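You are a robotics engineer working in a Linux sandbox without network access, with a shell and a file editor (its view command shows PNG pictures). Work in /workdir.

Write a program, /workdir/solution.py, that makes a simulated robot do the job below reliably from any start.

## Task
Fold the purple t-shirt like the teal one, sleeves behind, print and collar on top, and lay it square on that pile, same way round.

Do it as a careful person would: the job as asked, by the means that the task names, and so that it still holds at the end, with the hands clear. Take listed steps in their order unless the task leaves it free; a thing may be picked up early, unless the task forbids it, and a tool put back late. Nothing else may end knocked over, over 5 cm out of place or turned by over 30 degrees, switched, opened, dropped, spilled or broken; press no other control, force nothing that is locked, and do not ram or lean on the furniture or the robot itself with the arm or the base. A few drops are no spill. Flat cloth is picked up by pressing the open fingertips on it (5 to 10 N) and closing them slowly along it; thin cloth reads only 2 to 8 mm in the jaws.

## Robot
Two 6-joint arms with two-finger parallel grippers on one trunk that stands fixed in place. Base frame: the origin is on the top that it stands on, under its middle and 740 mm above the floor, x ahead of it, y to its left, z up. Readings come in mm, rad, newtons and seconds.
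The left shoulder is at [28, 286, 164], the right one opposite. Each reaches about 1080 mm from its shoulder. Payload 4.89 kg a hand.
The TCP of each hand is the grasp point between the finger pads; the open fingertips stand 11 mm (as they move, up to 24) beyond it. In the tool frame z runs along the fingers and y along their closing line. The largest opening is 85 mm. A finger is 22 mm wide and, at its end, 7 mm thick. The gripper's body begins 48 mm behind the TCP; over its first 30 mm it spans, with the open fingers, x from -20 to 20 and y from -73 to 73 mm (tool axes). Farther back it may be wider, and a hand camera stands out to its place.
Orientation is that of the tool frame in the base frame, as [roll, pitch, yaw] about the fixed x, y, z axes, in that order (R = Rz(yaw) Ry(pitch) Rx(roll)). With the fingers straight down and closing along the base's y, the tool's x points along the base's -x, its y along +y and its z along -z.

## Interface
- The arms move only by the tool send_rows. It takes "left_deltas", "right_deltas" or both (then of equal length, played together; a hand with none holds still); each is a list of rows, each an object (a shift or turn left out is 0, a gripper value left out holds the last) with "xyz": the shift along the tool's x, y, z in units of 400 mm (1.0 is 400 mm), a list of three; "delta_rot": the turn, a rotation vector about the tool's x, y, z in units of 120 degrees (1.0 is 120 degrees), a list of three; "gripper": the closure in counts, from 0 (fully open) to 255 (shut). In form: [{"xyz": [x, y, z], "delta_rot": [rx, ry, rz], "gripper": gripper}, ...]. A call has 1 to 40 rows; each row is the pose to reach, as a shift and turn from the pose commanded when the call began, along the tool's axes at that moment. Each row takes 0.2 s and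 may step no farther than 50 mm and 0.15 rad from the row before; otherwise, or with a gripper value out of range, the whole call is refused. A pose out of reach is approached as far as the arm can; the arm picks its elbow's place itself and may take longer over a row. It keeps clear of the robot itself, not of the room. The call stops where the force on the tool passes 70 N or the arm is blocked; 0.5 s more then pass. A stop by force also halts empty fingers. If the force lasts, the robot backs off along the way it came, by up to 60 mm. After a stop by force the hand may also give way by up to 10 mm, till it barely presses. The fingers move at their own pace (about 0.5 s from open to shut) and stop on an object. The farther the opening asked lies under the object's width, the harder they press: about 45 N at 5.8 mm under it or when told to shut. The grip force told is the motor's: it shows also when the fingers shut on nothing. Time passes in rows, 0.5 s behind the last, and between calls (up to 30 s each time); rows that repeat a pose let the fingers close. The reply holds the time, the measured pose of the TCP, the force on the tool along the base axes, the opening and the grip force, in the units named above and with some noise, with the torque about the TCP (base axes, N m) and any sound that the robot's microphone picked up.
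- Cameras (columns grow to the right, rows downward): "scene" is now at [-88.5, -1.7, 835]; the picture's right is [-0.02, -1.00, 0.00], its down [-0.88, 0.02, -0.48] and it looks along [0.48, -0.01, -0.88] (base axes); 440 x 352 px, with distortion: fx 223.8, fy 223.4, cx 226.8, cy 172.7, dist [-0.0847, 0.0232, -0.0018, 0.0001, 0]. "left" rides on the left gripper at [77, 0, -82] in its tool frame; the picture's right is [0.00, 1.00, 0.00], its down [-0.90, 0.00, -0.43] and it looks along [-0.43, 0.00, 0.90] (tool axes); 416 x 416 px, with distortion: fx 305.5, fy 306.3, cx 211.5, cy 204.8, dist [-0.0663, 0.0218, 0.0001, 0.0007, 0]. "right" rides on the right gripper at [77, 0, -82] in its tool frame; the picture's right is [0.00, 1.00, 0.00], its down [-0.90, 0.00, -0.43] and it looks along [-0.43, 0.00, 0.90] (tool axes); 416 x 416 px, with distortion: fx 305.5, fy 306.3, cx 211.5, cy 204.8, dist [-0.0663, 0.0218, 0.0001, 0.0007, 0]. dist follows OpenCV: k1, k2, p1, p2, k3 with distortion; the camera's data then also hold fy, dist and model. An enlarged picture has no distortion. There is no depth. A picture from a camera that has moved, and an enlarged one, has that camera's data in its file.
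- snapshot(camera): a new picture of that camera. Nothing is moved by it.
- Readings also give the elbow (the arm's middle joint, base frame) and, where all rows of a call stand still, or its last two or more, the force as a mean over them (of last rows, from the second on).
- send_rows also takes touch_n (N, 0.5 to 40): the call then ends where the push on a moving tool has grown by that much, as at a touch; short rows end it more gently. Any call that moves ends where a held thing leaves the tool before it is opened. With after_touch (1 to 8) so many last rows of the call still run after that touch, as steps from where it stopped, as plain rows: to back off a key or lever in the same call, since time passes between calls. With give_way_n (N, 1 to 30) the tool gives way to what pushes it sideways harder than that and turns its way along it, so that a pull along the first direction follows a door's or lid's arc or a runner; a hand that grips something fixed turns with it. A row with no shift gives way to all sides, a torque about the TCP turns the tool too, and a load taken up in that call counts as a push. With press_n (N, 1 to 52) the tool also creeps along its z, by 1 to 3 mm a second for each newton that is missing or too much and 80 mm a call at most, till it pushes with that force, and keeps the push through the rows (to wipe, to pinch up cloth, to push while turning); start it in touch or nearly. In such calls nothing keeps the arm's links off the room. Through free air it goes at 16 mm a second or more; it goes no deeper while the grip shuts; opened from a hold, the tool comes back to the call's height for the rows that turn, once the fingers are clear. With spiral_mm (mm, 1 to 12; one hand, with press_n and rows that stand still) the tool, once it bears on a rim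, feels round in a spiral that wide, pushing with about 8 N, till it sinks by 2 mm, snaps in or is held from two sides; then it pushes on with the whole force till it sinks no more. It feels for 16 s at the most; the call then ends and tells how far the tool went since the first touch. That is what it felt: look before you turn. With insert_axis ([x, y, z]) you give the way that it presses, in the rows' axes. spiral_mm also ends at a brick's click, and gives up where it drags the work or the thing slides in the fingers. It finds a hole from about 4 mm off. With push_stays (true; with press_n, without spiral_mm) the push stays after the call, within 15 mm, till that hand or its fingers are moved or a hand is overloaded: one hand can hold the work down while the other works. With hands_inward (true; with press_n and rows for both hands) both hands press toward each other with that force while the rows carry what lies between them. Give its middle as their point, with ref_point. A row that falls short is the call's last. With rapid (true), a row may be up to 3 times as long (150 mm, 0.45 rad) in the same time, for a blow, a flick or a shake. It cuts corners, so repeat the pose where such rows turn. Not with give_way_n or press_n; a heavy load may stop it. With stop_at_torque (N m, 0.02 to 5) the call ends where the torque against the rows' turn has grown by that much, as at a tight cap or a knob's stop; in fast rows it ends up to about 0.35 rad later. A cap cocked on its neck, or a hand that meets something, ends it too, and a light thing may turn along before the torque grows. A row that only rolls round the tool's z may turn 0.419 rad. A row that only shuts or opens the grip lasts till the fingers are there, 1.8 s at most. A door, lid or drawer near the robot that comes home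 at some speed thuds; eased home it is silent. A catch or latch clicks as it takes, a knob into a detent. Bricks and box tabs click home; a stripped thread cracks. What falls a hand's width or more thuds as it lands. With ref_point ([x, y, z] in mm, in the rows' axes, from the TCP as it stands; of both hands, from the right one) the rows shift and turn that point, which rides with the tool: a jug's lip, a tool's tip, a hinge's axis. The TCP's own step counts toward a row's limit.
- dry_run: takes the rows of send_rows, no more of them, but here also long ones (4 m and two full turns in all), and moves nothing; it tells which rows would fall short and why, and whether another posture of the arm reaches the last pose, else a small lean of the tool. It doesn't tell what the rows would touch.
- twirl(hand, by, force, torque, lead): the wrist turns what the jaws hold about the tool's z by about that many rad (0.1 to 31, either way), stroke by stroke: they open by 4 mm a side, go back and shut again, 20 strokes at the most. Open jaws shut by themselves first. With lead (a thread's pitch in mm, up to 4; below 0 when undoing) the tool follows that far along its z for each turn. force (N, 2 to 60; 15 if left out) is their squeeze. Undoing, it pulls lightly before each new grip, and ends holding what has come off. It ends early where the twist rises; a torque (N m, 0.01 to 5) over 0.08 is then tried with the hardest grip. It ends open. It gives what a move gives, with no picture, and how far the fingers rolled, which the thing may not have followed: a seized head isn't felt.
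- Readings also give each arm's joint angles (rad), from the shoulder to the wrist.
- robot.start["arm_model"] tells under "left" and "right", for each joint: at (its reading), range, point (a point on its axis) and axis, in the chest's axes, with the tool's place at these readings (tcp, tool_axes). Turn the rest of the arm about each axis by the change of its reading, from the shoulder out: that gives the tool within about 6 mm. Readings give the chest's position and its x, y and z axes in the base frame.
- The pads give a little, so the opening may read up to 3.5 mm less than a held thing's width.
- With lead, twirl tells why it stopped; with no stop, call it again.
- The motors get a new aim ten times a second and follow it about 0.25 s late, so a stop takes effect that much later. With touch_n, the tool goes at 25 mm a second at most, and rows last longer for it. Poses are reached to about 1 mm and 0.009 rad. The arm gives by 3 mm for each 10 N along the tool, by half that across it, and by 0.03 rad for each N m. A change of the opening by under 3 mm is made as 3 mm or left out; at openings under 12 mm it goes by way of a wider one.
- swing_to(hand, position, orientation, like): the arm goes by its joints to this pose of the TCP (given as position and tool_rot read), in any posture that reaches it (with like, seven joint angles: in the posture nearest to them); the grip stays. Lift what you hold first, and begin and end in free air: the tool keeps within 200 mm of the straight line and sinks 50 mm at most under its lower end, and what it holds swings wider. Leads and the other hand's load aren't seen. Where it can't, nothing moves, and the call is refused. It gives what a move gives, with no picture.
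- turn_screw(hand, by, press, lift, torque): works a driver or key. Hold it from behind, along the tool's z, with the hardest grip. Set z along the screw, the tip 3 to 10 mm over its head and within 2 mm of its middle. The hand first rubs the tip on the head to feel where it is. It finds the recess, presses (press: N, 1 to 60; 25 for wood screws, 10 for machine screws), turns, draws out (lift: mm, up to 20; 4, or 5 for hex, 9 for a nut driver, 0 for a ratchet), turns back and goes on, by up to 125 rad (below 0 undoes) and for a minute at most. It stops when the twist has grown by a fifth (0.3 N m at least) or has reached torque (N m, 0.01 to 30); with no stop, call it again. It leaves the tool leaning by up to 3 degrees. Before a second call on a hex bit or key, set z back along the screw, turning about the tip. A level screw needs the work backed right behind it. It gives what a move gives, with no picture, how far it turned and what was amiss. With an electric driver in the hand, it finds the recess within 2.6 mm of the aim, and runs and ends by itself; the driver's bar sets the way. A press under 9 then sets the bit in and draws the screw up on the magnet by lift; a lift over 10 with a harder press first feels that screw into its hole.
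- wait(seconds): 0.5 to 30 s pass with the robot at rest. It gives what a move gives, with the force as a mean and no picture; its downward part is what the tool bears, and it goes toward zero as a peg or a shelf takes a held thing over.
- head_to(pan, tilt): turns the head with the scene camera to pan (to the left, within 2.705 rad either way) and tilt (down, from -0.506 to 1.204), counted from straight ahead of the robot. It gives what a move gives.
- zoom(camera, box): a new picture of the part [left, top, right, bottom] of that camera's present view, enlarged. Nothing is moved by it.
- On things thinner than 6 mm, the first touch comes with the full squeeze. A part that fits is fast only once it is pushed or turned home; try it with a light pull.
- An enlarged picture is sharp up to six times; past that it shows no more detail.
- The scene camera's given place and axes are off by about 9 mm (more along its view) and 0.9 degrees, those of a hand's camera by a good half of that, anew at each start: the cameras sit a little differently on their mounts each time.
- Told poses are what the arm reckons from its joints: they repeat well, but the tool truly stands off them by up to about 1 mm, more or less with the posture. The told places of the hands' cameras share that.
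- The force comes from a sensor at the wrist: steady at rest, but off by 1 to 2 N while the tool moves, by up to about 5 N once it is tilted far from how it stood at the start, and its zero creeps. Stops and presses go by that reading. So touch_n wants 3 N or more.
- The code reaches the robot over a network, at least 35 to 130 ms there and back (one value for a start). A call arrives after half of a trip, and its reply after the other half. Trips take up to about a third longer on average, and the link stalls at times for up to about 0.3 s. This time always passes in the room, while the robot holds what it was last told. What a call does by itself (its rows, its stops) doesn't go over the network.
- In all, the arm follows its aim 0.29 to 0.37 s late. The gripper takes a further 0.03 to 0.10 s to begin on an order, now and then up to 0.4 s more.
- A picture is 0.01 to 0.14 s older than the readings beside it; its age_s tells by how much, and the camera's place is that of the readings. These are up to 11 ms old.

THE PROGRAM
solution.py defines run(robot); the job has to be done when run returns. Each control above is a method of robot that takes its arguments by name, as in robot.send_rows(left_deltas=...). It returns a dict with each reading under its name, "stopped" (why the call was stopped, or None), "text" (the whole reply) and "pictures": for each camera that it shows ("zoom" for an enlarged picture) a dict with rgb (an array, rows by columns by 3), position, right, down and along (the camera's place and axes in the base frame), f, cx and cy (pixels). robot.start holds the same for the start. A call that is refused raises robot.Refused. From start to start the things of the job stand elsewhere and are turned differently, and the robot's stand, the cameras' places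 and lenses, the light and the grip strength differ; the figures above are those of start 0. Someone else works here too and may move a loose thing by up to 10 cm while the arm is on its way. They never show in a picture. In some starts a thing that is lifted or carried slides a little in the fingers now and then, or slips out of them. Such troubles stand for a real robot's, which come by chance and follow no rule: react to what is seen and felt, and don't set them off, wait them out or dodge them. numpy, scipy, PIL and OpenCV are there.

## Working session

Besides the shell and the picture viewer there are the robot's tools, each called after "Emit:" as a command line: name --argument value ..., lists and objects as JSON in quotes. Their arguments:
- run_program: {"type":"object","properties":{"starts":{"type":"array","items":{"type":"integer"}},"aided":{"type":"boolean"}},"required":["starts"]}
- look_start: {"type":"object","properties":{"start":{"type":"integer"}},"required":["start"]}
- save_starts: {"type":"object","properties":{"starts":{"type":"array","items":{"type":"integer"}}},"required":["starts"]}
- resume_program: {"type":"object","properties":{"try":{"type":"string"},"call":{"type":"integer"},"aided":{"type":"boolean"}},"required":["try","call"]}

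Start 0 reads:
clock: 0.0
left_position: [533.9, 170.0, 334.6]
left_tool_rot: [3.141, 0.0, 3.14]
left_contact_force: [0.0, 0.0, 0.0]
left_torque: [0.0, 0.0, 0.0]
left_width: 85.2
left_finger_force: 0.1
left_joint angles: [0.232, 0.063, 0.0, 1.538, 1.6, 1.571, 0.23]
left_elbow: [83.9, 407.0, 588.0]
right_position: [497.1, -259.9, 340.5]
right_tool_rot: [3.14, 0.0, 3.14]
right_contact_force: [0.0, 0.0, 0.0]
right_torque: [0.0, 0.0, 0.0]
right_width: 85.2
right_finger_force: 0.2
right_joint angles: [0.058, -0.11, 0.0, 1.689, 1.581, 1.569, 0.059]
right_elbow: [13.1, -416.1, 586.2]
chest position: [-0.0, -0.0, 164.0]
chest axes: [[1.0, 0.0, 0.0], [0.0, 1.0, 0.0], [0.0, 0.0, 1.0]]
head pan, tilt: [-0.024, 1.068]
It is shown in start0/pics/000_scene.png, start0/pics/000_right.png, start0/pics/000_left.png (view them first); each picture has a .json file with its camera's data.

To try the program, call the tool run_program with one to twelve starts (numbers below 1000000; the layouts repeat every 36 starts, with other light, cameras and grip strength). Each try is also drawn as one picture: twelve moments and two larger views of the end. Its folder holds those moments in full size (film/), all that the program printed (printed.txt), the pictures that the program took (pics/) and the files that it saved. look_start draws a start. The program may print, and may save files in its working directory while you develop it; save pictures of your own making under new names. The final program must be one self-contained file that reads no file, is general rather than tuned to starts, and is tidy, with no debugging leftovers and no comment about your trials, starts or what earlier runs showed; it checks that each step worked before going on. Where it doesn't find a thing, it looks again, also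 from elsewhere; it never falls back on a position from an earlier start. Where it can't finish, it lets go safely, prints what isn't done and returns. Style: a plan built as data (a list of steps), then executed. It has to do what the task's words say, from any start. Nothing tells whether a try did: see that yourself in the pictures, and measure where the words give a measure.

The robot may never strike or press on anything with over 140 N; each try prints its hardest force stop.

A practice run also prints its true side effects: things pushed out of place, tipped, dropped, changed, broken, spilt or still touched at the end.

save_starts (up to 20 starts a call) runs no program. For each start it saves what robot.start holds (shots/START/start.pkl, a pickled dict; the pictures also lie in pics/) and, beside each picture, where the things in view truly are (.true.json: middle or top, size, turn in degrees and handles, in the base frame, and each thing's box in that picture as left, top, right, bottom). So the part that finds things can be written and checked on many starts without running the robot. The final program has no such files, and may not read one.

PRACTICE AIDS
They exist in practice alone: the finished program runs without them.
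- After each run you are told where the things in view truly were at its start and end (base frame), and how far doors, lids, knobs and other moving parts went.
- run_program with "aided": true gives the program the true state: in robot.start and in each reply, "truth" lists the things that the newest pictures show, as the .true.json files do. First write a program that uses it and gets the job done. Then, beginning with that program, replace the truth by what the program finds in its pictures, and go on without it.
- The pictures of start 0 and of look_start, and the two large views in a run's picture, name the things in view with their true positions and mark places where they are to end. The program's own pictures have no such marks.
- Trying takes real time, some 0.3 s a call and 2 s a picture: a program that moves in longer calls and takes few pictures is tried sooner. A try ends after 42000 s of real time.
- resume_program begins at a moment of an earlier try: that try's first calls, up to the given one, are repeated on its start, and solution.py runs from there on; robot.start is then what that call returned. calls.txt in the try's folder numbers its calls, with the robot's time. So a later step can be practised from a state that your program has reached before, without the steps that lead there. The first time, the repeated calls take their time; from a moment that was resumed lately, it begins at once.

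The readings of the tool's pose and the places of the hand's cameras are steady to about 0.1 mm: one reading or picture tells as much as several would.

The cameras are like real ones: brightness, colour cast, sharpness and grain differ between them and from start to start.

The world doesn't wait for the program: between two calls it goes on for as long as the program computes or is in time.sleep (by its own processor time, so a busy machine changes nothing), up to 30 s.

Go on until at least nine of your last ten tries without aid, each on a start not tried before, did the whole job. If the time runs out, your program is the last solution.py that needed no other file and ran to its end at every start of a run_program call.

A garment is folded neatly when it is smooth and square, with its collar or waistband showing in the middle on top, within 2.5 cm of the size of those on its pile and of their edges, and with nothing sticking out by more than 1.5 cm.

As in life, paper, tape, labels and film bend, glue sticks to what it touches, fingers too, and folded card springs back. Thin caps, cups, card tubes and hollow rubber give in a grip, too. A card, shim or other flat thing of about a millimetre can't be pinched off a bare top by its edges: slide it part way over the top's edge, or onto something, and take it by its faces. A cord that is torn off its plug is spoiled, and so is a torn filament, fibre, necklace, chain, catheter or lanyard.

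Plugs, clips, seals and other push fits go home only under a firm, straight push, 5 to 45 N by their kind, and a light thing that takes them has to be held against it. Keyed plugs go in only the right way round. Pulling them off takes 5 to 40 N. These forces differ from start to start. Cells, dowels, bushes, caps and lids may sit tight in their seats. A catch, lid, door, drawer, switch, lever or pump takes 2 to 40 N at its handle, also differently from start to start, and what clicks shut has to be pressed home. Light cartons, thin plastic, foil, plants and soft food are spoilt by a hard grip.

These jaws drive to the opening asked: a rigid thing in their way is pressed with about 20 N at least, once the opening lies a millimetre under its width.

```bash
cd /workdir; ls -laR . | head -50; cat start0/pics/*.json; nproc; free -g; python3 -c "import sys,numpy,scipy,cv2,PIL;print(sys.version,numpy.__version__,scipy.__version__,cv2.__version__,PIL.__version__)"; pip list 2>/dev/null
```

```text
.:
total 16
drwxr-xr-x  4 agent agent 4096 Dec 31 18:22 .
drwxr-xr-x 22 root  root  4096 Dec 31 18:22 ..
drwxr-xr-x  2 agent agent 4096 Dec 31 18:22 pics
drwxr-xr-x  3 agent agent 4096 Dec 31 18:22 start0

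./pics:
total 8
drwxr-xr-x 2 agent agent 4096 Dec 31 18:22 .
drwxr-xr-x 4 agent agent 4096 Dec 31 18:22 ..

./start0:
total 12
drwxr-xr-x 3 agent agent 4096 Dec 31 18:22 .
drwxr-xr-x 4 agent agent 4096 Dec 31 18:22 ..
drwxr-xr-x 2 agent agent 4096 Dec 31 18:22 pics

./start0/pics:
total 668
drwxr-xr-x 2 agent agent   4096 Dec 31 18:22 .
drwxr-xr-x 3 agent agent   4096 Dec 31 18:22 ..
-rw-r--r-- 1 agent agent    270 Jan  1  1970 000_left.json
-rw-r--r-- 1 agent agent 240579 Jan  1  1970 000_left.png
-rw-r--r-- 1 agent agent    271 Jan  1  1970 000_right.json
-rw-r--r-- 1 agent agent 182531 Jan  1  1970 000_right.png
-rw-r--r-- 1 agent agent    273 Jan  1  1970 000_scene.json
-rw-r--r-- 1 agent agent 236462 Jan  1  1970 000_scene.png
{"position": [456.5, 171.0, 416.0], "right": [0.001, 1.0, -0.001], "down": [0.9036, -0.0005, 0.4284], "along": [0.4284, -0.0013, -0.9036], "f": 305.5, "cx": 211.5, "cy": 204.8, "fy": 306.3, "dist": [-0.0663, 0.0218, 0.0001, 0.0007, 0], "model": "radial", "age_s": 0.087}{"position": [420.8, -259.7, 422.1], "right": [0.0006, 1.0, 0.0013], "down": [0.9035, -0.0011, 0.4286], "along": [0.4286, 0.0009, -0.9035], "f": 305.5, "cx": 211.5, "cy": 204.8, "fy": 306.3, "dist": [-0.0663, 0.0218, 0.0001, 0.0007, 0], "model": "radial", "age_s": 0.084}{"position": [-88.5, -1.7, 835.0], "right": [-0.0246, -0.9997, 0.0], "down": [-0.876, 0.0215, -0.4819], "along": [0.4817, -0.0118, -0.8762], "f": 223.8, "cx": 226.8, "cy": 172.7, "fy": 223.4, "dist": [-0.0847, 0.0232, -0.0018, 0.0001, 0], "model": "radial", "age_s": 0.104}2
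               total        used        free      shared  buff/cache   available
Mem:               3           0           3           0           0           3
Swap:              0           0           0
3.13.15 (main, Aug  5 2026, 12:25:43) [GCC 15.3.0] 2.3.5 1.16.1 4.12.0 12.3.0
```

View /workdir/start0/pics/000_scene.png

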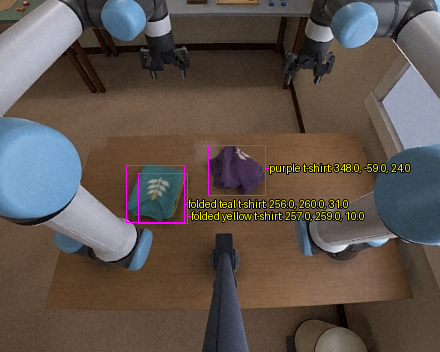

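View /workdir/start0/pics/000_left.png

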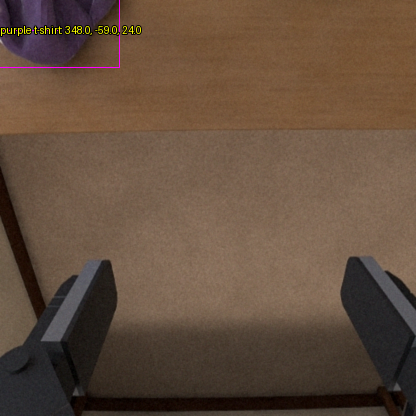

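View /workdir/start0/pics/000_right.png

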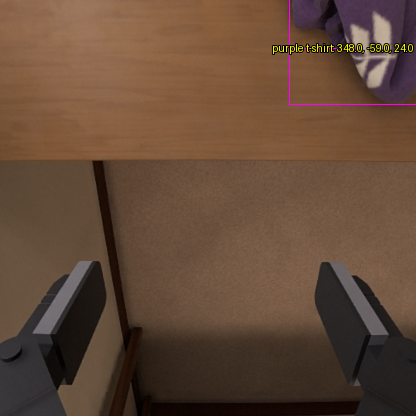

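Emit:
save_starts --starts '[0,1,2,3,4,5,6,7,8,9,10,11,12,13,14,15,16,17,18,19]'

```text
shots/0: start.pkl, pics/000_scene.true.json, pics/000_right.true.json, pics/000_left.true.json
shots/1: start.pkl, pics/000_scene.true.json, pics/000_right.true.json, pics/000_left.true.json
shots/2: start.pkl, pics/000_scene.true.json, pics/000_right.true.json, pics/000_left.true.json
shots/3: start.pkl, pics/000_scene.true.json, pics/000_right.true.json, pics/000_left.true.json
shots/4: start.pkl, pics/000_scene.true.json, pics/000_right.true.json, pics/000_left.true.json
shots/5: start.pkl, pics/000_scene.true.json, pics/000_right.true.json, pics/000_left.true.json
shots/6: start.pkl, pics/000_scene.true.json, pics/000_right.true.json, pics/000_left.true.json
shots/7: start.pkl, pics/000_scene.true.json, pics/000_right.true.json, pics/000_left.true.json
shots/8: start.pkl, pics/000_scene.true.json, pics/000_right.true.json, pics/000_left.true.json
shots/9: start.pkl, pics/000_scene.true.json, pics/000_right.true.json, pics/000_left.true.json
shots/10: start.pkl, pics/000_scene.true.json, pics/000_right.true.json, pics/000_left.true.json
shots/11: start.pkl, pics/000_scene.true.json, pics/000_right.true.json, pics/000_left.true.json
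shots/12: start.pkl, pics/000_scene.true.json, pics/000_right.true.json, pics/000_left.true.json
shots/13: start.pkl, pics/000_scene.true.json, pics/000_right.true.json, pics/000_left.true.json
shots/14: start.pkl, pics/000_scene.true.json, pics/000_right.true.json, pics/000_left.true.json
shots/15: start.pkl, pics/000_scene.true.json, pics/000_right.true.json, pics/000_left.true.json
shots/16: start.pkl, pics/000_scene.true.json, pics/000_right.true.json, pics/000_left.true.json
shots/17: start.pkl, pics/000_scene.true.json, pics/000_right.true.json, pics/000_left.true.json
shots/18: start.pkl, pics/000_scene.true.json, pics/000_right.true.json, pics/000_left.true.json
shots/19: start.pkl, pics/000_scene.true.json, pics/000_right.true.json, pics/000_left.true.json
```

Emit:
look_start --start 1

```text
clock: 0.0
left_position: [589.3, 244.3, 273.1]
left_tool_rot: [-3.141, 0.0, 3.141]
left_contact_force: [0.0, 0.0, 0.0]
left_torque: [0.0, 0.0, 0.0]
left_width: 85.0
left_finger_force: 0.0
left_joint angles: [0.079, 0.131, 0.0, 1.62, 1.752, 1.571, 0.079]
left_elbow: [115.0, 409.3, 584.8]
right_position: [607.4, -342.7, 261.9]
right_tool_rot: [3.142, 0.0, 3.141]
right_contact_force: [0.0, 0.0, 0.0]
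right_torque: [0.0, 0.0, 0.0]
right_width: 85.0
right_finger_force: 0.1
right_joint angles: [-0.105, 0.126, 0.0, 1.656, 1.78, 1.571, -0.103]
right_elbow: [112.9, -418.9, 586.1]
chest position: [-0.1, -0.2, 163.9]
chest axes: [[1.0, 0.0, 0.0], [0.0, 1.0, 0.0], [0.0, 0.0, 1.0]]
head pan, tilt: [-0.267, 1.122]
pictures: runs/002_start1/pics/000_scene.png, runs/002_start1/pics/000_right.png, runs/002_start1/pics/000_left.png
```

Emit:
save_starts --starts '[20,21,22,23,24,25,26,27,28,29,30,31,32,33,34,35]'

```text
shots/20: start.pkl, pics/000_scene.true.json, pics/000_right.true.json, pics/000_left.true.json
shots/21: start.pkl, pics/000_scene.true.json, pics/000_right.true.json, pics/000_left.true.json
shots/22: start.pkl, pics/000_scene.true.json, pics/000_right.true.json, pics/000_left.true.json
shots/23: start.pkl, pics/000_scene.true.json, pics/000_right.true.json, pics/000_left.true.json
shots/24: start.pkl, pics/000_scene.true.json, pics/000_right.true.json, pics/000_left.true.json
shots/25: start.pkl, pics/000_scene.true.json, pics/000_right.true.json, pics/000_left.true.json
shots/26: start.pkl, pics/000_scene.true.json, pics/000_right.true.json, pics/000_left.true.json
shots/27: start.pkl, pics/000_scene.true.json, pics/000_right.true.json, pics/000_left.true.json
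shots/28: start.pkl, pics/000_scene.true.json, pics/000_right.true.json, pics/000_left.true.json
shots/29: start.pkl, pics/000_scene.true.json, pics/000_right.true.json, pics/000_left.true.json
shots/30: start.pkl, pics/000_scene.true.json, pics/000_right.true.json, pics/000_left.true.json
shots/31: start.pkl, pics/000_scene.true.json, pics/000_right.true.json, pics/000_left.true.json
shots/32: start.pkl, pics/000_scene.true.json, pics/000_right.true.json, pics/000_left.true.json
shots/33: start.pkl, pics/000_scene.true.json, pics/000_right.true.json, pics/000_left.true.json
shots/34: start.pkl, pics/000_scene.true.json, pics/000_right.true.json, pics/000_left.true.json
shots/35: start.pkl, pics/000_scene.true.json, pics/000_right.true.json, pics/000_left.true.json
```

```bash
cd /workdir; mkdir -p tools view; cat > tools/sheet.py <<'E'
import sys, pickle, json, numpy as np, cv2
def sheet(imgs, cols, path, labels=None):
    h=max(i.shape[0] for i in imgs); w=max(i.shape[1] for i in imgs)
    rows=(len(imgs)+cols-1)//cols
    S=np.zeros((rows*h,cols*w,3),np.uint8)
    for k,i in enumerate(imgs):
        if i.ndim==2: i=np.dstack([i]*3)
        i=np.ascontiguousarray(i).copy()
        if labels: cv2.putText(i,str(labels[k]),(3,14),0,0.5,(255,255,0),1,cv2.LINE_AA)
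        S[(k//cols)*h:(k//cols)*h+i.shape[0],(k%cols)*w:(k%cols)*w+i.shape[1]]=i
    cv2.imwrite(path,S[...,::-1])
E
python3 - <<'E'
import sys; sys.path.insert(0,'tools')
from sheet import *
D=[pickle.load(open(f'shots/{s}/start.pkl','rb')) for s in range(36)]
for b in range(3):
    sheet([d['pictures']['scene']['rgb'] for d in D[b*12:b*12+12]],4,f'view/starts{b}.png',list(range(b*12,b*12+12)))
for s in range(36):
    t=json.load(open(f'shots/{s}/pics/000_scene.true.json'))['things']
    print(s,D[s]['chest position'],D[s]['head pan, tilt'],D[s]['pictures']['scene']['position'],D[s]['pictures']['scene']['f'])
    for x in t: print('    ',{k:v for k,v in x.items() if k not in('box','corners','own_corners','tilt')})
E
```

```text
0 [-0.0, -0.0, 164.0] [-0.024, 1.068] [-88.5  -1.7 835. ] 223.8
     {'name': 'purple t-shirt', 'centre': [348.0, -59.0, 24.0], 'top_z': 68.0, 'lies_open': 0.23, 'neck': [373.0, -114.0, 10.0]}
     {'name': 'folded teal t-shirt', 'centre': [256.0, 260.0, 31.0], 'size': [189.0, 229.0, 21.0], 'yaw': 77.0, 'foot_top_z': [21.0, 42.0]}
     {'name': 'folded yellow t-shirt', 'centre': [257.0, 259.0, 10.0], 'size': [189.0, 229.0, 21.0], 'yaw': 75.0, 'foot_top_z': [-2.0, 22.0]}
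1 [-0.1, -0.2, 163.9] [-0.267, 1.122] [-95.2 -17.7 831.3] 195.6
     {'name': 'purple t-shirt', 'centre': [293.0, -31.0, 24.0], 'top_z': 68.0, 'lies_open': 0.24, 'neck': [282.0, -91.0, 10.0]}
     {'name': 'folded teal t-shirt', 'centre': [305.0, 244.0, 31.0], 'size': [189.0, 229.0, 21.0], 'yaw': 109.0, 'foot_top_z': [21.0, 42.0]}
     {'name': 'folded yellow t-shirt', 'centre': [307.0, 238.0, 10.0], 'size': [189.0, 229.0, 21.0], 'yaw': 106.0, 'foot_top_z': [-2.0, 22.0]}
2 [0.1, 0.1, 164.0] [0.148, 1.147] [-95.7   9.6 829.5] 244.4
     {'name': 'purple t-shirt', 'centre': [257.0, -36.0, 24.0], 'top_z': 68.0, 'lies_open': 0.23, 'neck': [240.0, -95.0, 10.0]}
3 [0.0, 0.0, 164.1] [-0.393, 0.923] [-84.3 -31.3 846.1] 199.0
     {'name': 'purple t-shirt', 'centre': [320.0, -118.0, 24.0], 'top_z': 68.0, 'lies_open': 0.23, 'neck': [329.0, -178.0, 10.0]}
     {'name': 'folded teal t-shirt', 'centre': [292.0, 219.0, 31.0], 'size': [189.0, 229.0, 21.0], 'yaw': 121.0, 'foot_top_z': [21.0, 42.0]}
4 [-0.0, -0.0, 163.9] [-0.564, 0.923] [-90.7 -43.8 846.1] 193.9
     {'name': 'purple t-shirt', 'centre': [370.0, -100.0, 24.0], 'top_z': 68.0, 'lies_open': 0.24, 'neck': [386.0, -158.0, 10.0]}
     {'name': 'folded teal t-shirt', 'centre': [259.0, 283.0, 31.0], 'size': [189.0, 229.0, 21.0], 'yaw': 76.0, 'foot_top_z': [21.0, 42.0]}
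5 [0.1, 0.1, 164.0] [-0.543, 1.199] [-108.1  -31.2  826.3] 215.0
     {'name': 'purple t-shirt', 'centre': [320.0, -120.0, 24.0], 'top_z': 68.0, 'lies_open': 0.24, 'neck': [322.0, -180.0, 10.0]}
6 [0.1, 0.0, 164.0] [-0.269, 1.098] [-93.4 -18.4 832.9] 219.4
     {'name': 'purple t-shirt', 'centre': [305.0, -124.0, 24.0], 'top_z': 68.0, 'lies_open': 0.24, 'neck': [284.0, -181.0, 10.0]}
     {'name': 'folded teal t-shirt', 'centre': [216.0, 180.0, 31.0], 'size': [189.0, 229.0, 21.0], 'yaw': 69.0, 'foot_top_z': [21.0, 42.0]}
7 [-0.1, 0.1, 163.9] [-0.054, 1.145] [-94.9  -3.5 829.8] 252.7
     {'name': 'purple t-shirt', 'centre': [233.0, -93.0, 24.0], 'top_z': 68.0, 'lies_open': 0.23, 'neck': [246.0, -152.0, 10.0]}
8 [-0.1, 0.0, 164.0] [-0.127, 1.059] [-88.5  -9.2 835.6] 227.8
     {'name': 'purple t-shirt', 'centre': [359.0, -54.0, 24.0], 'top_z': 68.0, 'lies_open': 0.23, 'neck': [359.0, -115.0, 10.0]}
     {'name': 'folded teal t-shirt', 'centre': [283.0, 285.0, 31.0], 'size': [189.0, 229.0, 21.0], 'yaw': 70.0, 'foot_top_z': [21.0, 42.0]}
9 [-0.0, 0.2, 164.1] [-0.354, 1.019] [-89.1 -26.2 837.9] 193.8
     {'name': 'purple t-shirt', 'centre': [410.0, -144.0, 24.0], 'top_z': 68.0, 'lies_open': 0.23, 'neck': [420.0, -204.0, 10.0]}
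10 [0.0, 0.1, 164.1] [-0.283, 1.08] [-92.4 -19.6 834.1] 225.3
     {'name': 'purple t-shirt', 'centre': [338.0, -99.0, 24.0], 'top_z': 68.0, 'lies_open': 0.23, 'neck': [327.0, -159.0, 10.0]}
     {'name': 'folded teal t-shirt', 'centre': [286.0, 277.0, 31.0], 'size': [189.0, 229.0, 21.0], 'yaw': 112.0, 'foot_top_z': [21.0, 42.0]}
     {'name': 'folded yellow t-shirt', 'centre': [288.0, 273.0, 10.0], 'size': [189.0, 229.0, 21.0], 'yaw': 109.0, 'foot_top_z': [-2.0, 22.0]}
11 [0.1, -0.1, 163.9] [-0.171, 1.103] [-92.4 -11.7 832.5] 220.8
     {'name': 'purple t-shirt', 'centre': [295.0, -89.0, 24.0], 'top_z': 68.0, 'lies_open': 0.24, 'neck': [289.0, -150.0, 10.0]}
     {'name': 'folded teal t-shirt', 'centre': [265.0, 300.0, 31.0], 'size': [189.0, 229.0, 21.0], 'yaw': 70.0, 'foot_top_z': [21.0, 42.0]}
     {'name': 'folded yellow t-shirt', 'centre': [267.0, 293.0, 10.0], 'size': [189.0, 229.0, 21.0], 'yaw': 67.0, 'foot_top_z': [-2.0, 22.0]}
12 [0.1, -0.0, 164.1] [-0.344, 1.119] [-96.6 -22.7 831.5] 216.4
     {'name': 'purple t-shirt', 'centre': [270.0, -157.0, 24.0], 'top_z': 68.0, 'lies_open': 0.23, 'neck': [272.0, -217.0, 10.0]}
     {'name': 'folded teal t-shirt', 'centre': [207.0, 218.0, 31.0], 'size': [189.0, 229.0, 21.0], 'yaw': 71.0, 'foot_top_z': [21.0, 42.0]}
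     {'name': 'folded yellow t-shirt', 'centre': [209.0, 212.0, 10.0], 'size': [189.0, 229.0, 21.0], 'yaw': 69.0, 'foot_top_z': [-2.0, 22.0]}
13 [-0.0, 0.1, 163.9] [0.26, 1.152] [-97.6  16.7 829.3] 245.4
     {'name': 'purple t-shirt', 'centre': [236.0, -50.0, 24.0], 'top_z': 68.0, 'lies_open': 0.23, 'neck': [256.0, -107.0, 10.0]}
14 [-0.1, -0.0, 164.0] [0.147, 1.086] [-90.7  10.2 833.7] 200.1
     {'name': 'purple t-shirt', 'centre': [430.0, -115.0, 24.0], 'top_z': 68.0, 'lies_open': 0.23, 'neck': [438.0, -175.0, 10.0]}
     {'name': 'folded teal t-shirt', 'centre': [314.0, 315.0, 31.0], 'size': [189.0, 229.0, 21.0], 'yaw': 70.0, 'foot_top_z': [21.0, 42.0]}
     {'name': 'folded yellow t-shirt', 'centre': [316.0, 308.0, 10.0], 'size': [189.0, 229.0, 21.0], 'yaw': 68.0, 'foot_top_z': [-2.0, 22.0]}
15 [-0.2, -0.1, 164.0] [-0.37, 1.134] [-98.3 -23.9 830.5] 223.4
     {'name': 'purple t-shirt', 'centre': [229.0, -34.0, 24.0], 'top_z': 68.0, 'lies_open': 0.23, 'neck': [227.0, -95.0, 10.0]}
16 [0.1, -0.0, 164.1] [0.168, 1.161] [-97.   10.7 828.6] 212.9
     {'name': 'purple t-shirt', 'centre': [245.0, 20.0, 24.0], 'top_z': 68.0, 'lies_open': 0.24, 'neck': [221.0, -36.0, 10.0]}
     {'name': 'folded teal t-shirt', 'centre': [303.0, 352.0, 31.0], 'size': [189.0, 229.0, 21.0], 'yaw': 116.0, 'foot_top_z': [21.0, 42.0]}
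     {'name': 'folded yellow t-shirt', 'centre': [307.0, 352.0, 10.0], 'size': [189.0, 229.0, 21.0], 'yaw': 113.0, 'foot_top_z': [-2.0, 22.0]}
17 [0.2, 0.1, 163.9] [-0.047, 1.096] [-90.8  -3.2 833. ] 185.8
     {'name': 'purple t-shirt', 'centre': [314.0, -7.0, 24.0], 'top_z': 68.0, 'lies_open': 0.23, 'neck': [289.0, -62.0, 10.0]}
     {'name': 'folded teal t-shirt', 'centre': [319.0, 313.0, 31.0], 'size': [189.0, 229.0, 21.0], 'yaw': 105.0, 'foot_top_z': [21.0, 42.0]}
     {'name': 'folded yellow t-shirt', 'centre': [320.0, 304.0, 10.0], 'size': [189.0, 229.0, 21.0], 'yaw': 102.0, 'foot_top_z': [-2.0, 22.0]}
18 [-0.1, 0.0, 164.1] [0.583, 1.25] [-113.1   30.9  823.3] 243.3
     {'name': 'purple t-shirt', 'centre': [121.0, 156.0, 24.0], 'top_z': 68.0, 'lies_open': 0.23, 'neck': [96.0, 211.0, 10.0]}
19 [0.1, 0.0, 164.0] [-0.079, 1.133] [-94.   -5.2 830.6] 192.2
     {'name': 'purple t-shirt', 'centre': [271.0, 21.0, 24.0], 'top_z': 68.0, 'lies_open': 0.24, 'neck': [272.0, -39.0, 10.0]}
     {'name': 'folded teal t-shirt', 'centre': [294.0, 344.0, 31.0], 'size': [189.0, 229.0, 21.0], 'yaw': 73.0, 'foot_top_z': [21.0, 42.0]}
     {'name': 'folded yellow t-shirt', 'centre': [296.0, 340.0, 10.0], 'size': [189.0, 229.0, 21.0], 'yaw': 70.0, 'foot_top_z': [-2.0, 22.0]}
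20 [0.0, 0.1, 164.0] [-0.134, 0.897] [-77.1 -11.1 848.2] 246.2
     {'name': 'purple t-shirt', 'centre': [369.0, -79.0, 24.0], 'top_z': 68.0, 'lies_open': 0.23, 'neck': [378.0, -139.0, 10.0]}
     {'name': 'folded teal t-shirt', 'centre': [421.0, 305.0, 31.0], 'size': [189.0, 229.0, 21.0], 'yaw': 89.0, 'foot_top_z': [21.0, 42.0]}
     {'name': 'folded yellow t-shirt', 'centre': [423.0, 304.0, 10.0], 'size': [189.0, 229.0, 21.0], 'yaw': 86.0, 'foot_top_z': [-2.0, 22.0]}
21 [-0.2, 0.1, 163.9] [0.396, 1.08] [-95.   27.2 834. ] 231.6
     {'name': 'purple t-shirt', 'centre': [131.0, 156.0, 24.0], 'top_z': 68.0, 'lies_open': 0.24, 'neck': [108.0, 213.0, 10.0]}
     {'name': 'folded teal t-shirt', 'centre': [250.0, -232.0, 31.0], 'size': [189.0, 229.0, 21.0], 'yaw': -107.0, 'foot_top_z': [21.0, 42.0]}
     {'name': 'folded yellow t-shirt', 'centre': [248.0, -227.0, 10.0], 'size': [189.0, 229.0, 21.0], 'yaw': -110.0, 'foot_top_z': [-2.0, 22.0]}
22 [0.1, 0.0, 164.1] [-0.278, 1.185] [-100.6  -16.9  827.2] 241.4
     {'name': 'purple t-shirt', 'centre': [340.0, -122.0, 24.0], 'top_z': 68.0, 'lies_open': 0.23, 'neck': [325.0, -181.0, 10.0]}
     {'name': 'folded teal t-shirt', 'centre': [285.0, 262.0, 31.0], 'size': [189.0, 229.0, 21.0], 'yaw': 77.0, 'foot_top_z': [21.0, 42.0]}
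     {'name': 'folded yellow t-shirt', 'centre': [287.0, 261.0, 10.0], 'size': [189.0, 229.0, 21.0], 'yaw': 75.0, 'foot_top_z': [-2.0, 22.0]}
23 [-0.0, -0.1, 164.2] [0.127, 1.042] [-87.1   9.2 836.9] 241.8
     {'name': 'purple t-shirt', 'centre': [366.0, -104.0, 24.0], 'top_z': 68.0, 'lies_open': 0.24, 'neck': [372.0, -165.0, 10.0]}
     {'name': 'folded teal t-shirt', 'centre': [273.0, 276.0, 31.0], 'size': [189.0, 229.0, 21.0], 'yaw': 104.0, 'foot_top_z': [21.0, 42.0]}
     {'name': 'folded yellow t-shirt', 'centre': [274.0, 267.0, 10.0], 'size': [189.0, 229.0, 21.0], 'yaw': 101.0, 'foot_top_z': [-2.0, 22.0]}
24 [-0.3, -0.1, 164.0] [-0.042, 0.967] [-81.1  -3.3 842.7] 257.0
     {'name': 'purple t-shirt', 'centre': [387.0, -93.0, 24.0], 'top_z': 68.0, 'lies_open': 0.23, 'neck': [395.0, -153.0, 10.0]}
     {'name': 'folded teal t-shirt', 'centre': [307.0, 328.0, 31.0], 'size': [189.0, 229.0, 21.0], 'yaw': 100.0, 'foot_top_z': [21.0, 42.0]}
     {'name': 'folded yellow t-shirt', 'centre': [307.0, 319.0, 10.0], 'size': [189.0, 229.0, 21.0], 'yaw': 97.0, 'foot_top_z': [-2.0, 22.0]}
25 [-0.0, 0.0, 163.9] [-0.131, 1.002] [-84.2 -10.  839.9] 186.2
     {'name': 'purple t-shirt', 'centre': [420.0, -76.0, 24.0], 'top_z': 68.0, 'lies_open': 0.24, 'neck': [444.0, -131.0, 10.0]}
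     {'name': 'folded teal t-shirt', 'centre': [299.0, 276.0, 31.0], 'size': [189.0, 229.0, 21.0], 'yaw': 82.0, 'foot_top_z': [21.0, 42.0]}
     {'name': 'folded yellow t-shirt', 'centre': [301.0, 279.0, 10.0], 'size': [189.0, 229.0, 21.0], 'yaw': 80.0, 'foot_top_z': [-2.0, 22.0]}
26 [-0.0, -0.0, 164.0] [0.04, 1.136] [-94.1   2.7 830.3] 195.7
     {'name': 'purple t-shirt', 'centre': [260.0, 73.0, 24.0], 'top_z': 68.0, 'lies_open': 0.23, 'neck': [253.0, 13.0, 10.0]}
     {'name': 'folded teal t-shirt', 'centre': [297.0, 379.0, 31.0], 'size': [189.0, 229.0, 21.0], 'yaw': 60.0, 'foot_top_z': [21.0, 42.0]}
     {'name': 'folded yellow t-shirt', 'centre': [299.0, 370.0, 10.0], 'size': [189.0, 229.0, 21.0], 'yaw': 58.0, 'foot_top_z': [-2.0, 22.0]}
27 [-0.1, -0.1, 164.0] [0.014, 1.11] [-92.   1. 832.] 187.4
     {'name': 'purple t-shirt', 'centre': [297.0, -31.0, 24.0], 'top_z': 68.0, 'lies_open': 0.24, 'neck': [304.0, -92.0, 10.0]}
     {'name': 'folded teal t-shirt', 'centre': [326.0, 311.0, 31.0], 'size': [189.0, 229.0, 21.0], 'yaw': 113.0, 'foot_top_z': [21.0, 42.0]}
     {'name': 'folded yellow t-shirt', 'centre': [329.0, 309.0, 10.0], 'size': [189.0, 229.0, 21.0], 'yaw': 111.0, 'foot_top_z': [-2.0, 22.0]}
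28 [-0.1, 0.2, 164.0] [0.119, 0.977] [-82.3   9.3 841.8] 196.9
     {'name': 'purple t-shirt', 'centre': [302.0, 11.0, 24.0], 'top_z': 68.0, 'lies_open': 0.23, 'neck': [281.0, -46.0, 10.0]}
29 [0.1, -0.1, 164.1] [-0.227, 1.234] [-103.9  -13.   824.3] 242.4
     {'name': 'purple t-shirt', 'centre': [156.0, -90.0, 24.0], 'top_z': 68.0, 'lies_open': 0.23, 'neck': [162.0, -151.0, 10.0]}
     {'name': 'folded teal t-shirt', 'centre': [241.0, 245.0, 31.0], 'size': [189.0, 229.0, 21.0], 'yaw': 91.0, 'foot_top_z': [21.0, 42.0]}
     {'name': 'folded yellow t-shirt', 'centre': [243.0, 242.0, 10.0], 'size': [189.0, 229.0, 21.0], 'yaw': 89.0, 'foot_top_z': [-2.0, 22.0]}
30 [0.1, -0.1, 164.1] [-0.126, 1.066] [-89.   -8.9 835.1] 240.8
     {'name': 'purple t-shirt', 'centre': [246.0, -111.0, 24.0], 'top_z': 68.0, 'lies_open': 0.24, 'neck': [246.0, -172.0, 10.0]}
     {'name': 'folded teal t-shirt', 'centre': [208.0, 208.0, 31.0], 'size': [189.0, 229.0, 21.0], 'yaw': 61.0, 'foot_top_z': [21.0, 42.0]}
     {'name': 'folded yellow t-shirt', 'centre': [210.0, 199.0, 10.0], 'size': [189.0, 229.0, 21.0], 'yaw': 58.0, 'foot_top_z': [-2.0, 22.0]}
31 [0.1, -0.1, 164.0] [0.052, 1.038] [-86.4   3.8 837.2] 228.3
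     {'name': 'purple t-shirt', 'centre': [283.0, -53.0, 24.0], 'top_z': 68.0, 'lies_open': 0.24, 'neck': [292.0, -113.0, 10.0]}
     {'name': 'folded teal t-shirt', 'centre': [302.0, 304.0, 31.0], 'size': [189.0, 229.0, 21.0], 'yaw': 106.0, 'foot_top_z': [21.0, 42.0]}
     {'name': 'folded yellow t-shirt', 'centre': [303.0, 296.0, 10.0], 'size': [189.0, 229.0, 21.0], 'yaw': 103.0, 'foot_top_z': [-2.0, 22.0]}
32 [-0.1, -0.0, 163.8] [-0.269, 1.04] [-89.1 -19.6 837. ] 213.7
     {'name': 'purple t-shirt', 'centre': [179.0, -66.0, 24.0], 'top_z': 68.0, 'lies_open': 0.23, 'neck': [191.0, -126.0, 10.0]}
33 [-0.1, -0.1, 163.9] [-0.215, 1.166] [-98.  -13.5 828.3] 227.7
     {'name': 'purple t-shirt', 'centre': [262.0, -8.0, 24.0], 'top_z': 68.0, 'lies_open': 0.23, 'neck': [252.0, -67.0, 10.0]}
     {'name': 'folded teal t-shirt', 'centre': [324.0, 418.0, 31.0], 'size': [189.0, 229.0, 21.0], 'yaw': 88.0, 'foot_top_z': [21.0, 42.0]}
     {'name': 'folded yellow t-shirt', 'centre': [326.0, 418.0, 10.0], 'size': [189.0, 229.0, 21.0], 'yaw': 85.0, 'foot_top_z': [-2.0, 22.0]}
34 [-0.1, -0.2, 164.0] [-0.087, 1.031] [-86.   -6.5 837.7] 227.6
     {'name': 'purple t-shirt', 'centre': [286.0, -64.0, 24.0], 'top_z': 68.0, 'lies_open': 0.24, 'neck': [284.0, -125.0, 10.0]}
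35 [0.1, -0.0, 163.7] [-0.258, 1.154] [-97.7 -16.5 829.2] 213.1
     {'name': 'purple t-shirt', 'centre': [247.0, -79.0, 24.0], 'top_z': 68.0, 'lies_open': 0.23, 'neck': [234.0, -138.0, 10.0]}
     {'name': 'folded teal t-shirt', 'centre': [230.0, 201.0, 31.0], 'size': [189.0, 229.0, 21.0], 'yaw': 74.0, 'foot_top_z': [21.0, 42.0]}
     {'name': 'folded yellow t-shirt', 'centre': [232.0, 197.0, 10.0], 'size': [189.0, 229.0, 21.0], 'yaw': 71.0, 'foot_top_z': [-2.0, 22.0]}
```

View /workdir/view/starts0.png

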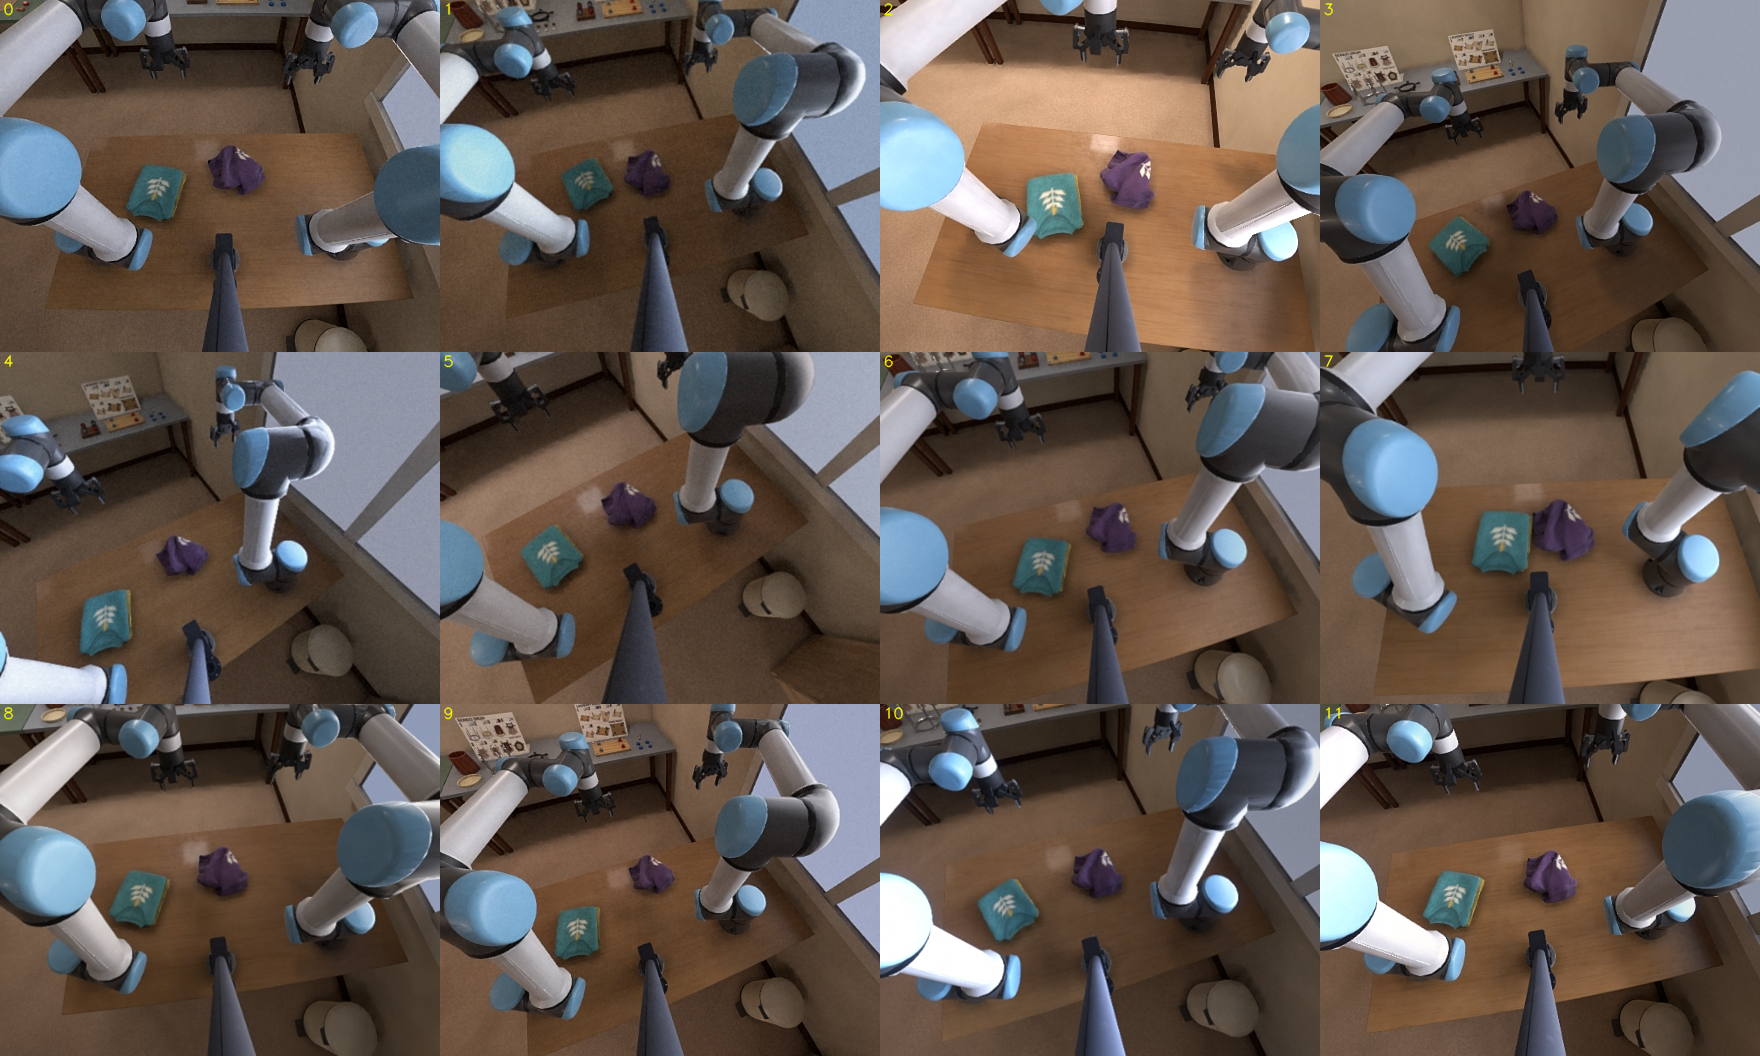

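View /workdir/view/starts1.png

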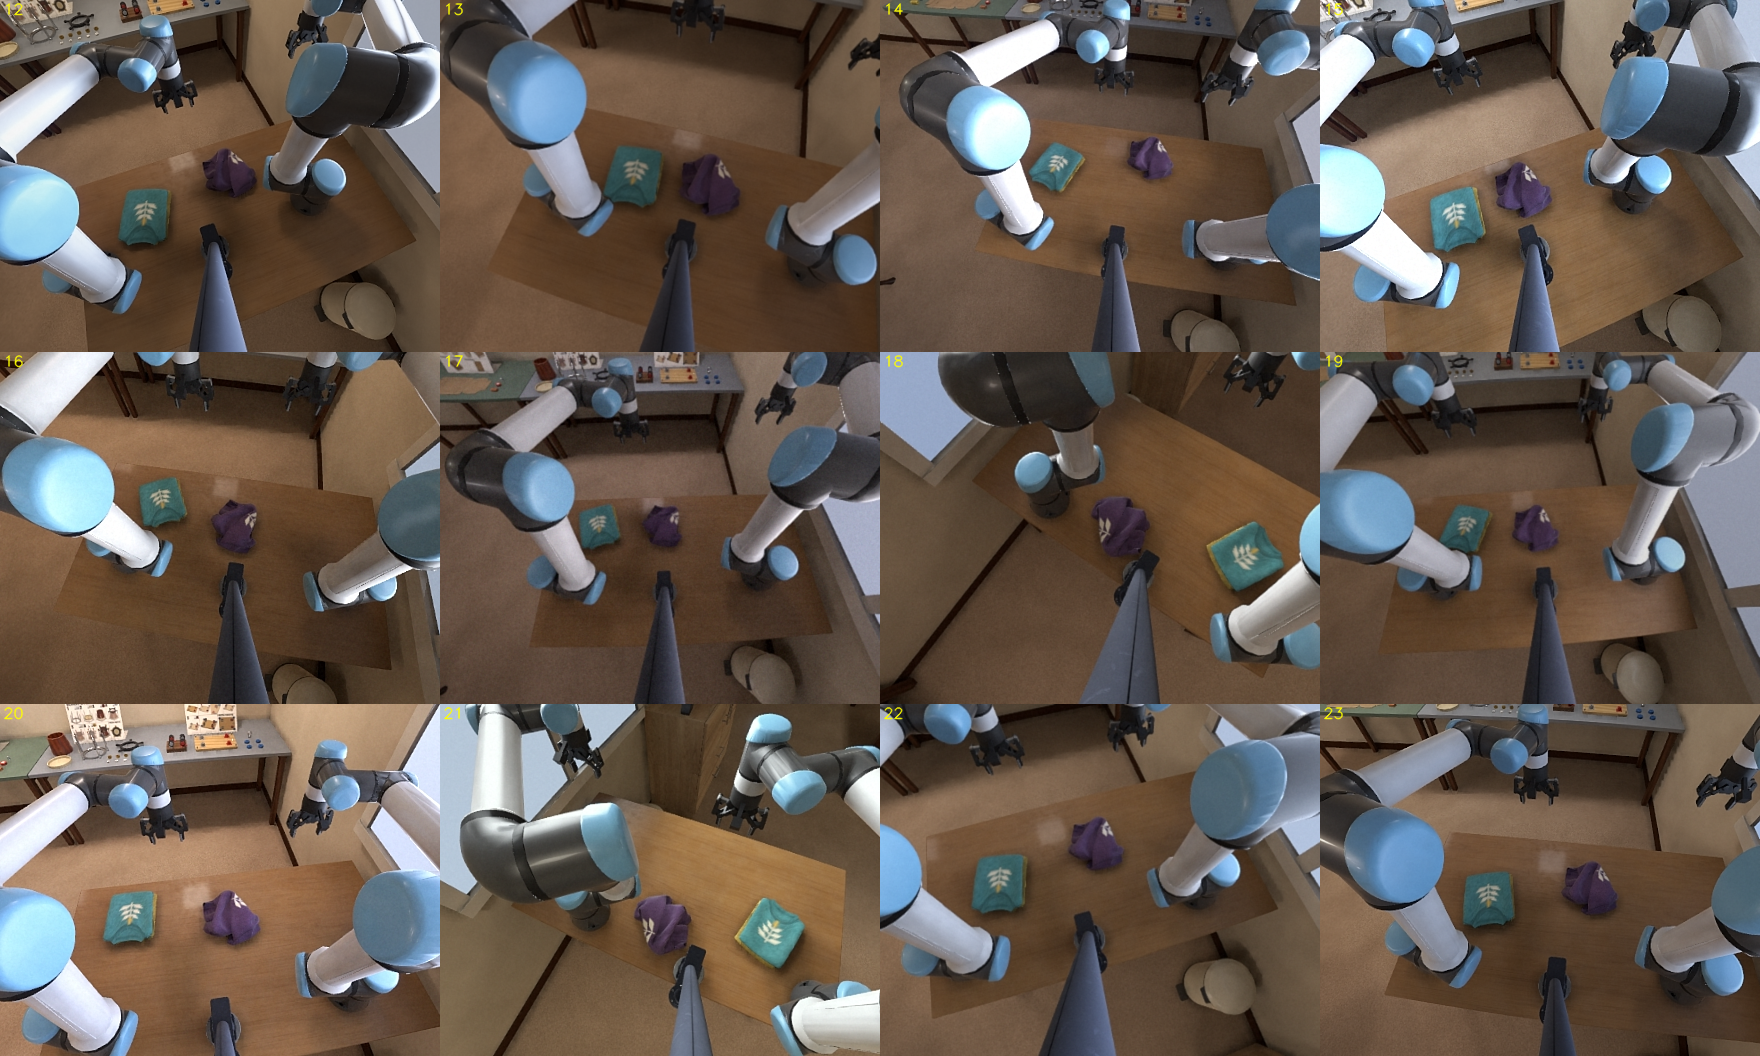

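View /workdir/view/starts2.png

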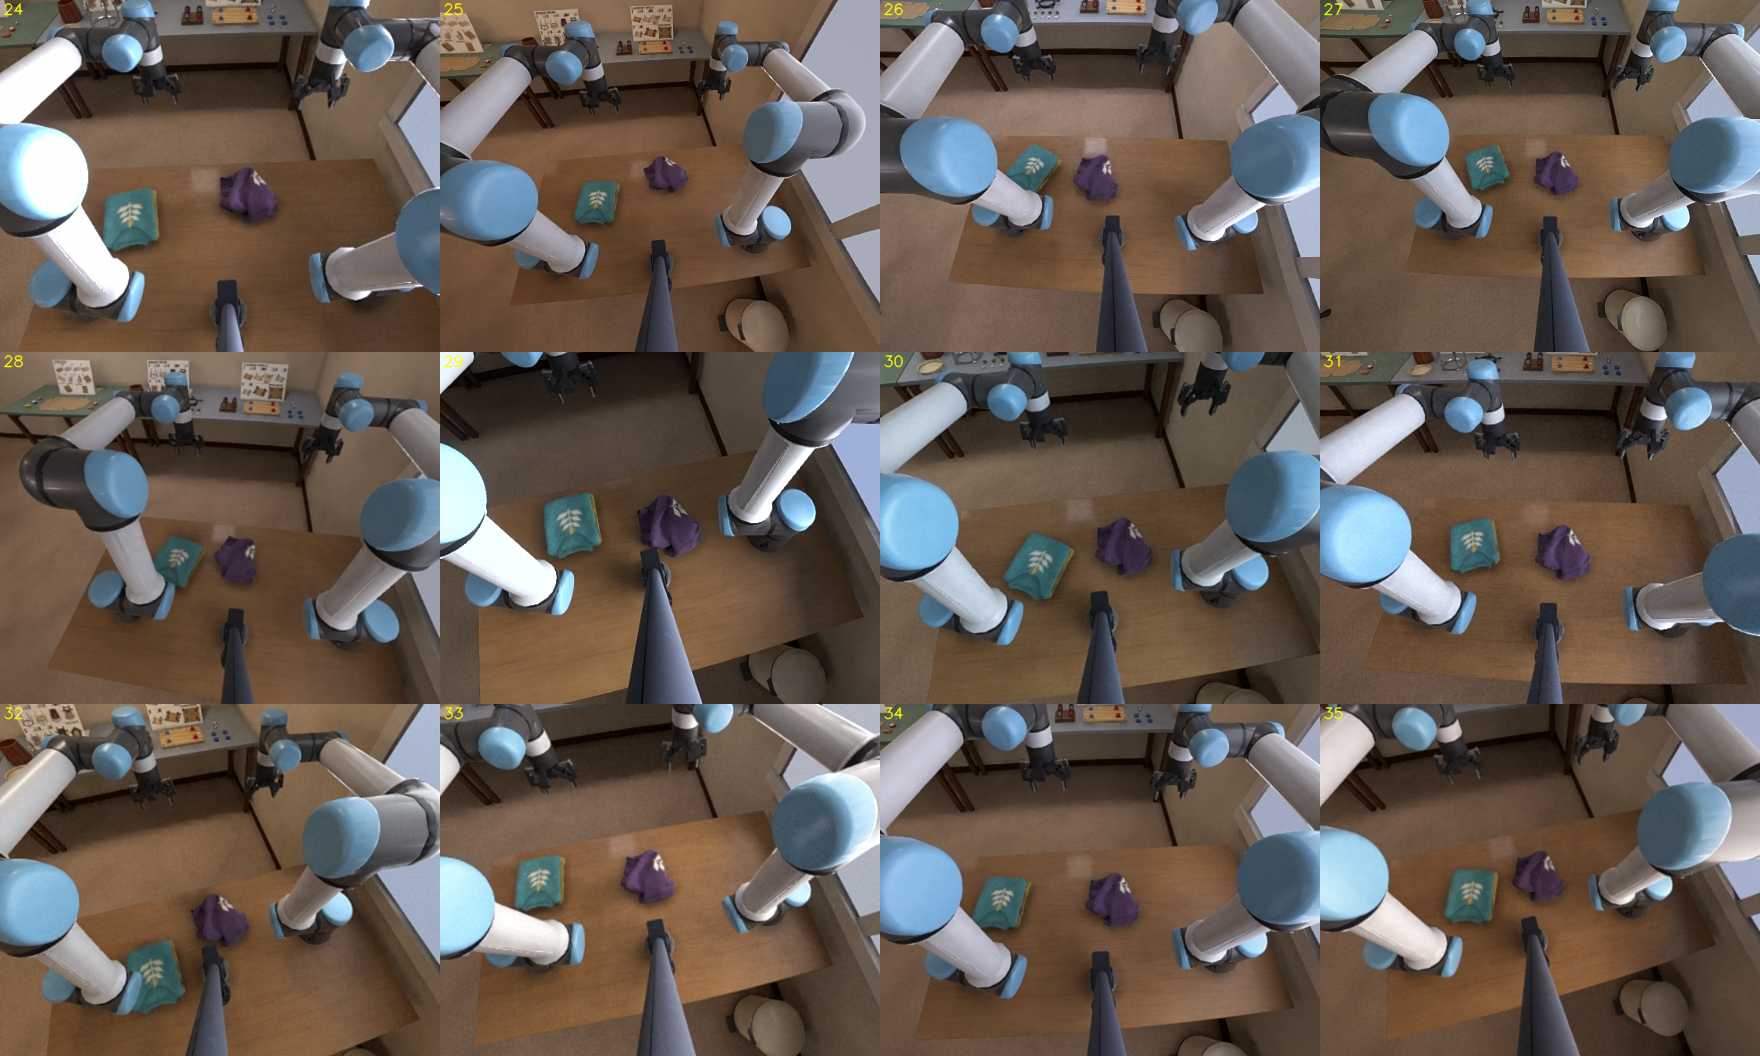

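```bash
cd /workdir; cat > solution.py <<'E'
import numpy as np, time, cv2
from scipy.spatial.transform import Rotation as Rot, Slerp

def down(yaw=0.0, pitch=0.0):
    return Rot.from_euler('z', yaw) * Rot.from_euler('y', pitch) * Rot.from_matrix(np.diag([-1.,1,-1]))

class R:
    def __init__(s, robot):
        s.r=robot; s.last=robot.start
        s.cmd={h:(np.array(s.last[h+'_position']),Rot.from_euler('xyz',s.last[h+'_tool_rot'])) for h in('left','right')}
    def go(s, goals, step=40, grip=None, **kw):
        n=1
        for h,(p,r) in goals.items():
            p0,r0=s.cmd[h]
            n=max(n,int(np.ceil(np.linalg.norm(np.array(p)-p0)/step)),int(np.ceil((r0.inv()*r).magnitude()/0.13)))
        a={}
        for h,(p,r) in goals.items():
            p0,r0=s.cmd[h]
            d=r0.inv().apply(np.array(p)-p0); w=(r0.inv()*r).as_rotvec()
            a[h+'_deltas']=[dict(xyz=list(d*k/n/400),delta_rot=list(w*k/n/np.radians(120)),**({} if grip is None else {'gripper':grip})) for k in range(1,n+1)]
            s.cmd[h]=(np.array(p,float),r)
        t=time.time()
        s.last=s.r.send_rows(**a,**kw)
        print('rows',n,'real',round(time.time()-t,1),s.last['text'],list(s.last['pictures']))
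        return s.last

def run(robot):
    r=R(robot)
    t=time.time()
    z=robot.zoom(camera='scene',box=[110,120,290,260]); print(time.time()-t,z['text'],{k:(v.shape if k=='rgb' else v) for k,v in z['pictures']['zoom'].items()})
    z=robot.zoom(camera='scene',box=[195,130,275,205])
    z=robot.zoom(camera='scene',box=[115,155,195,230])
    r.go({'left':([256,260,250],down(0,0.44)),'right':([348,-79,250],down(0,0.44))})
    t=time.time()
    robot.snapshot(camera='left'); print(time.time()-t)
    robot.snapshot(camera='right')
    robot.snapshot(camera='scene')
    z=robot.zoom(camera='left',box=[60,0,356,296]); print(z['text'])
    z=robot.zoom(camera='right',box=[60,0,356,296])
    t=time.time()
    print(robot.wait(seconds=5)['text'],time.time()-t)
E
```

```text
(no output)
```

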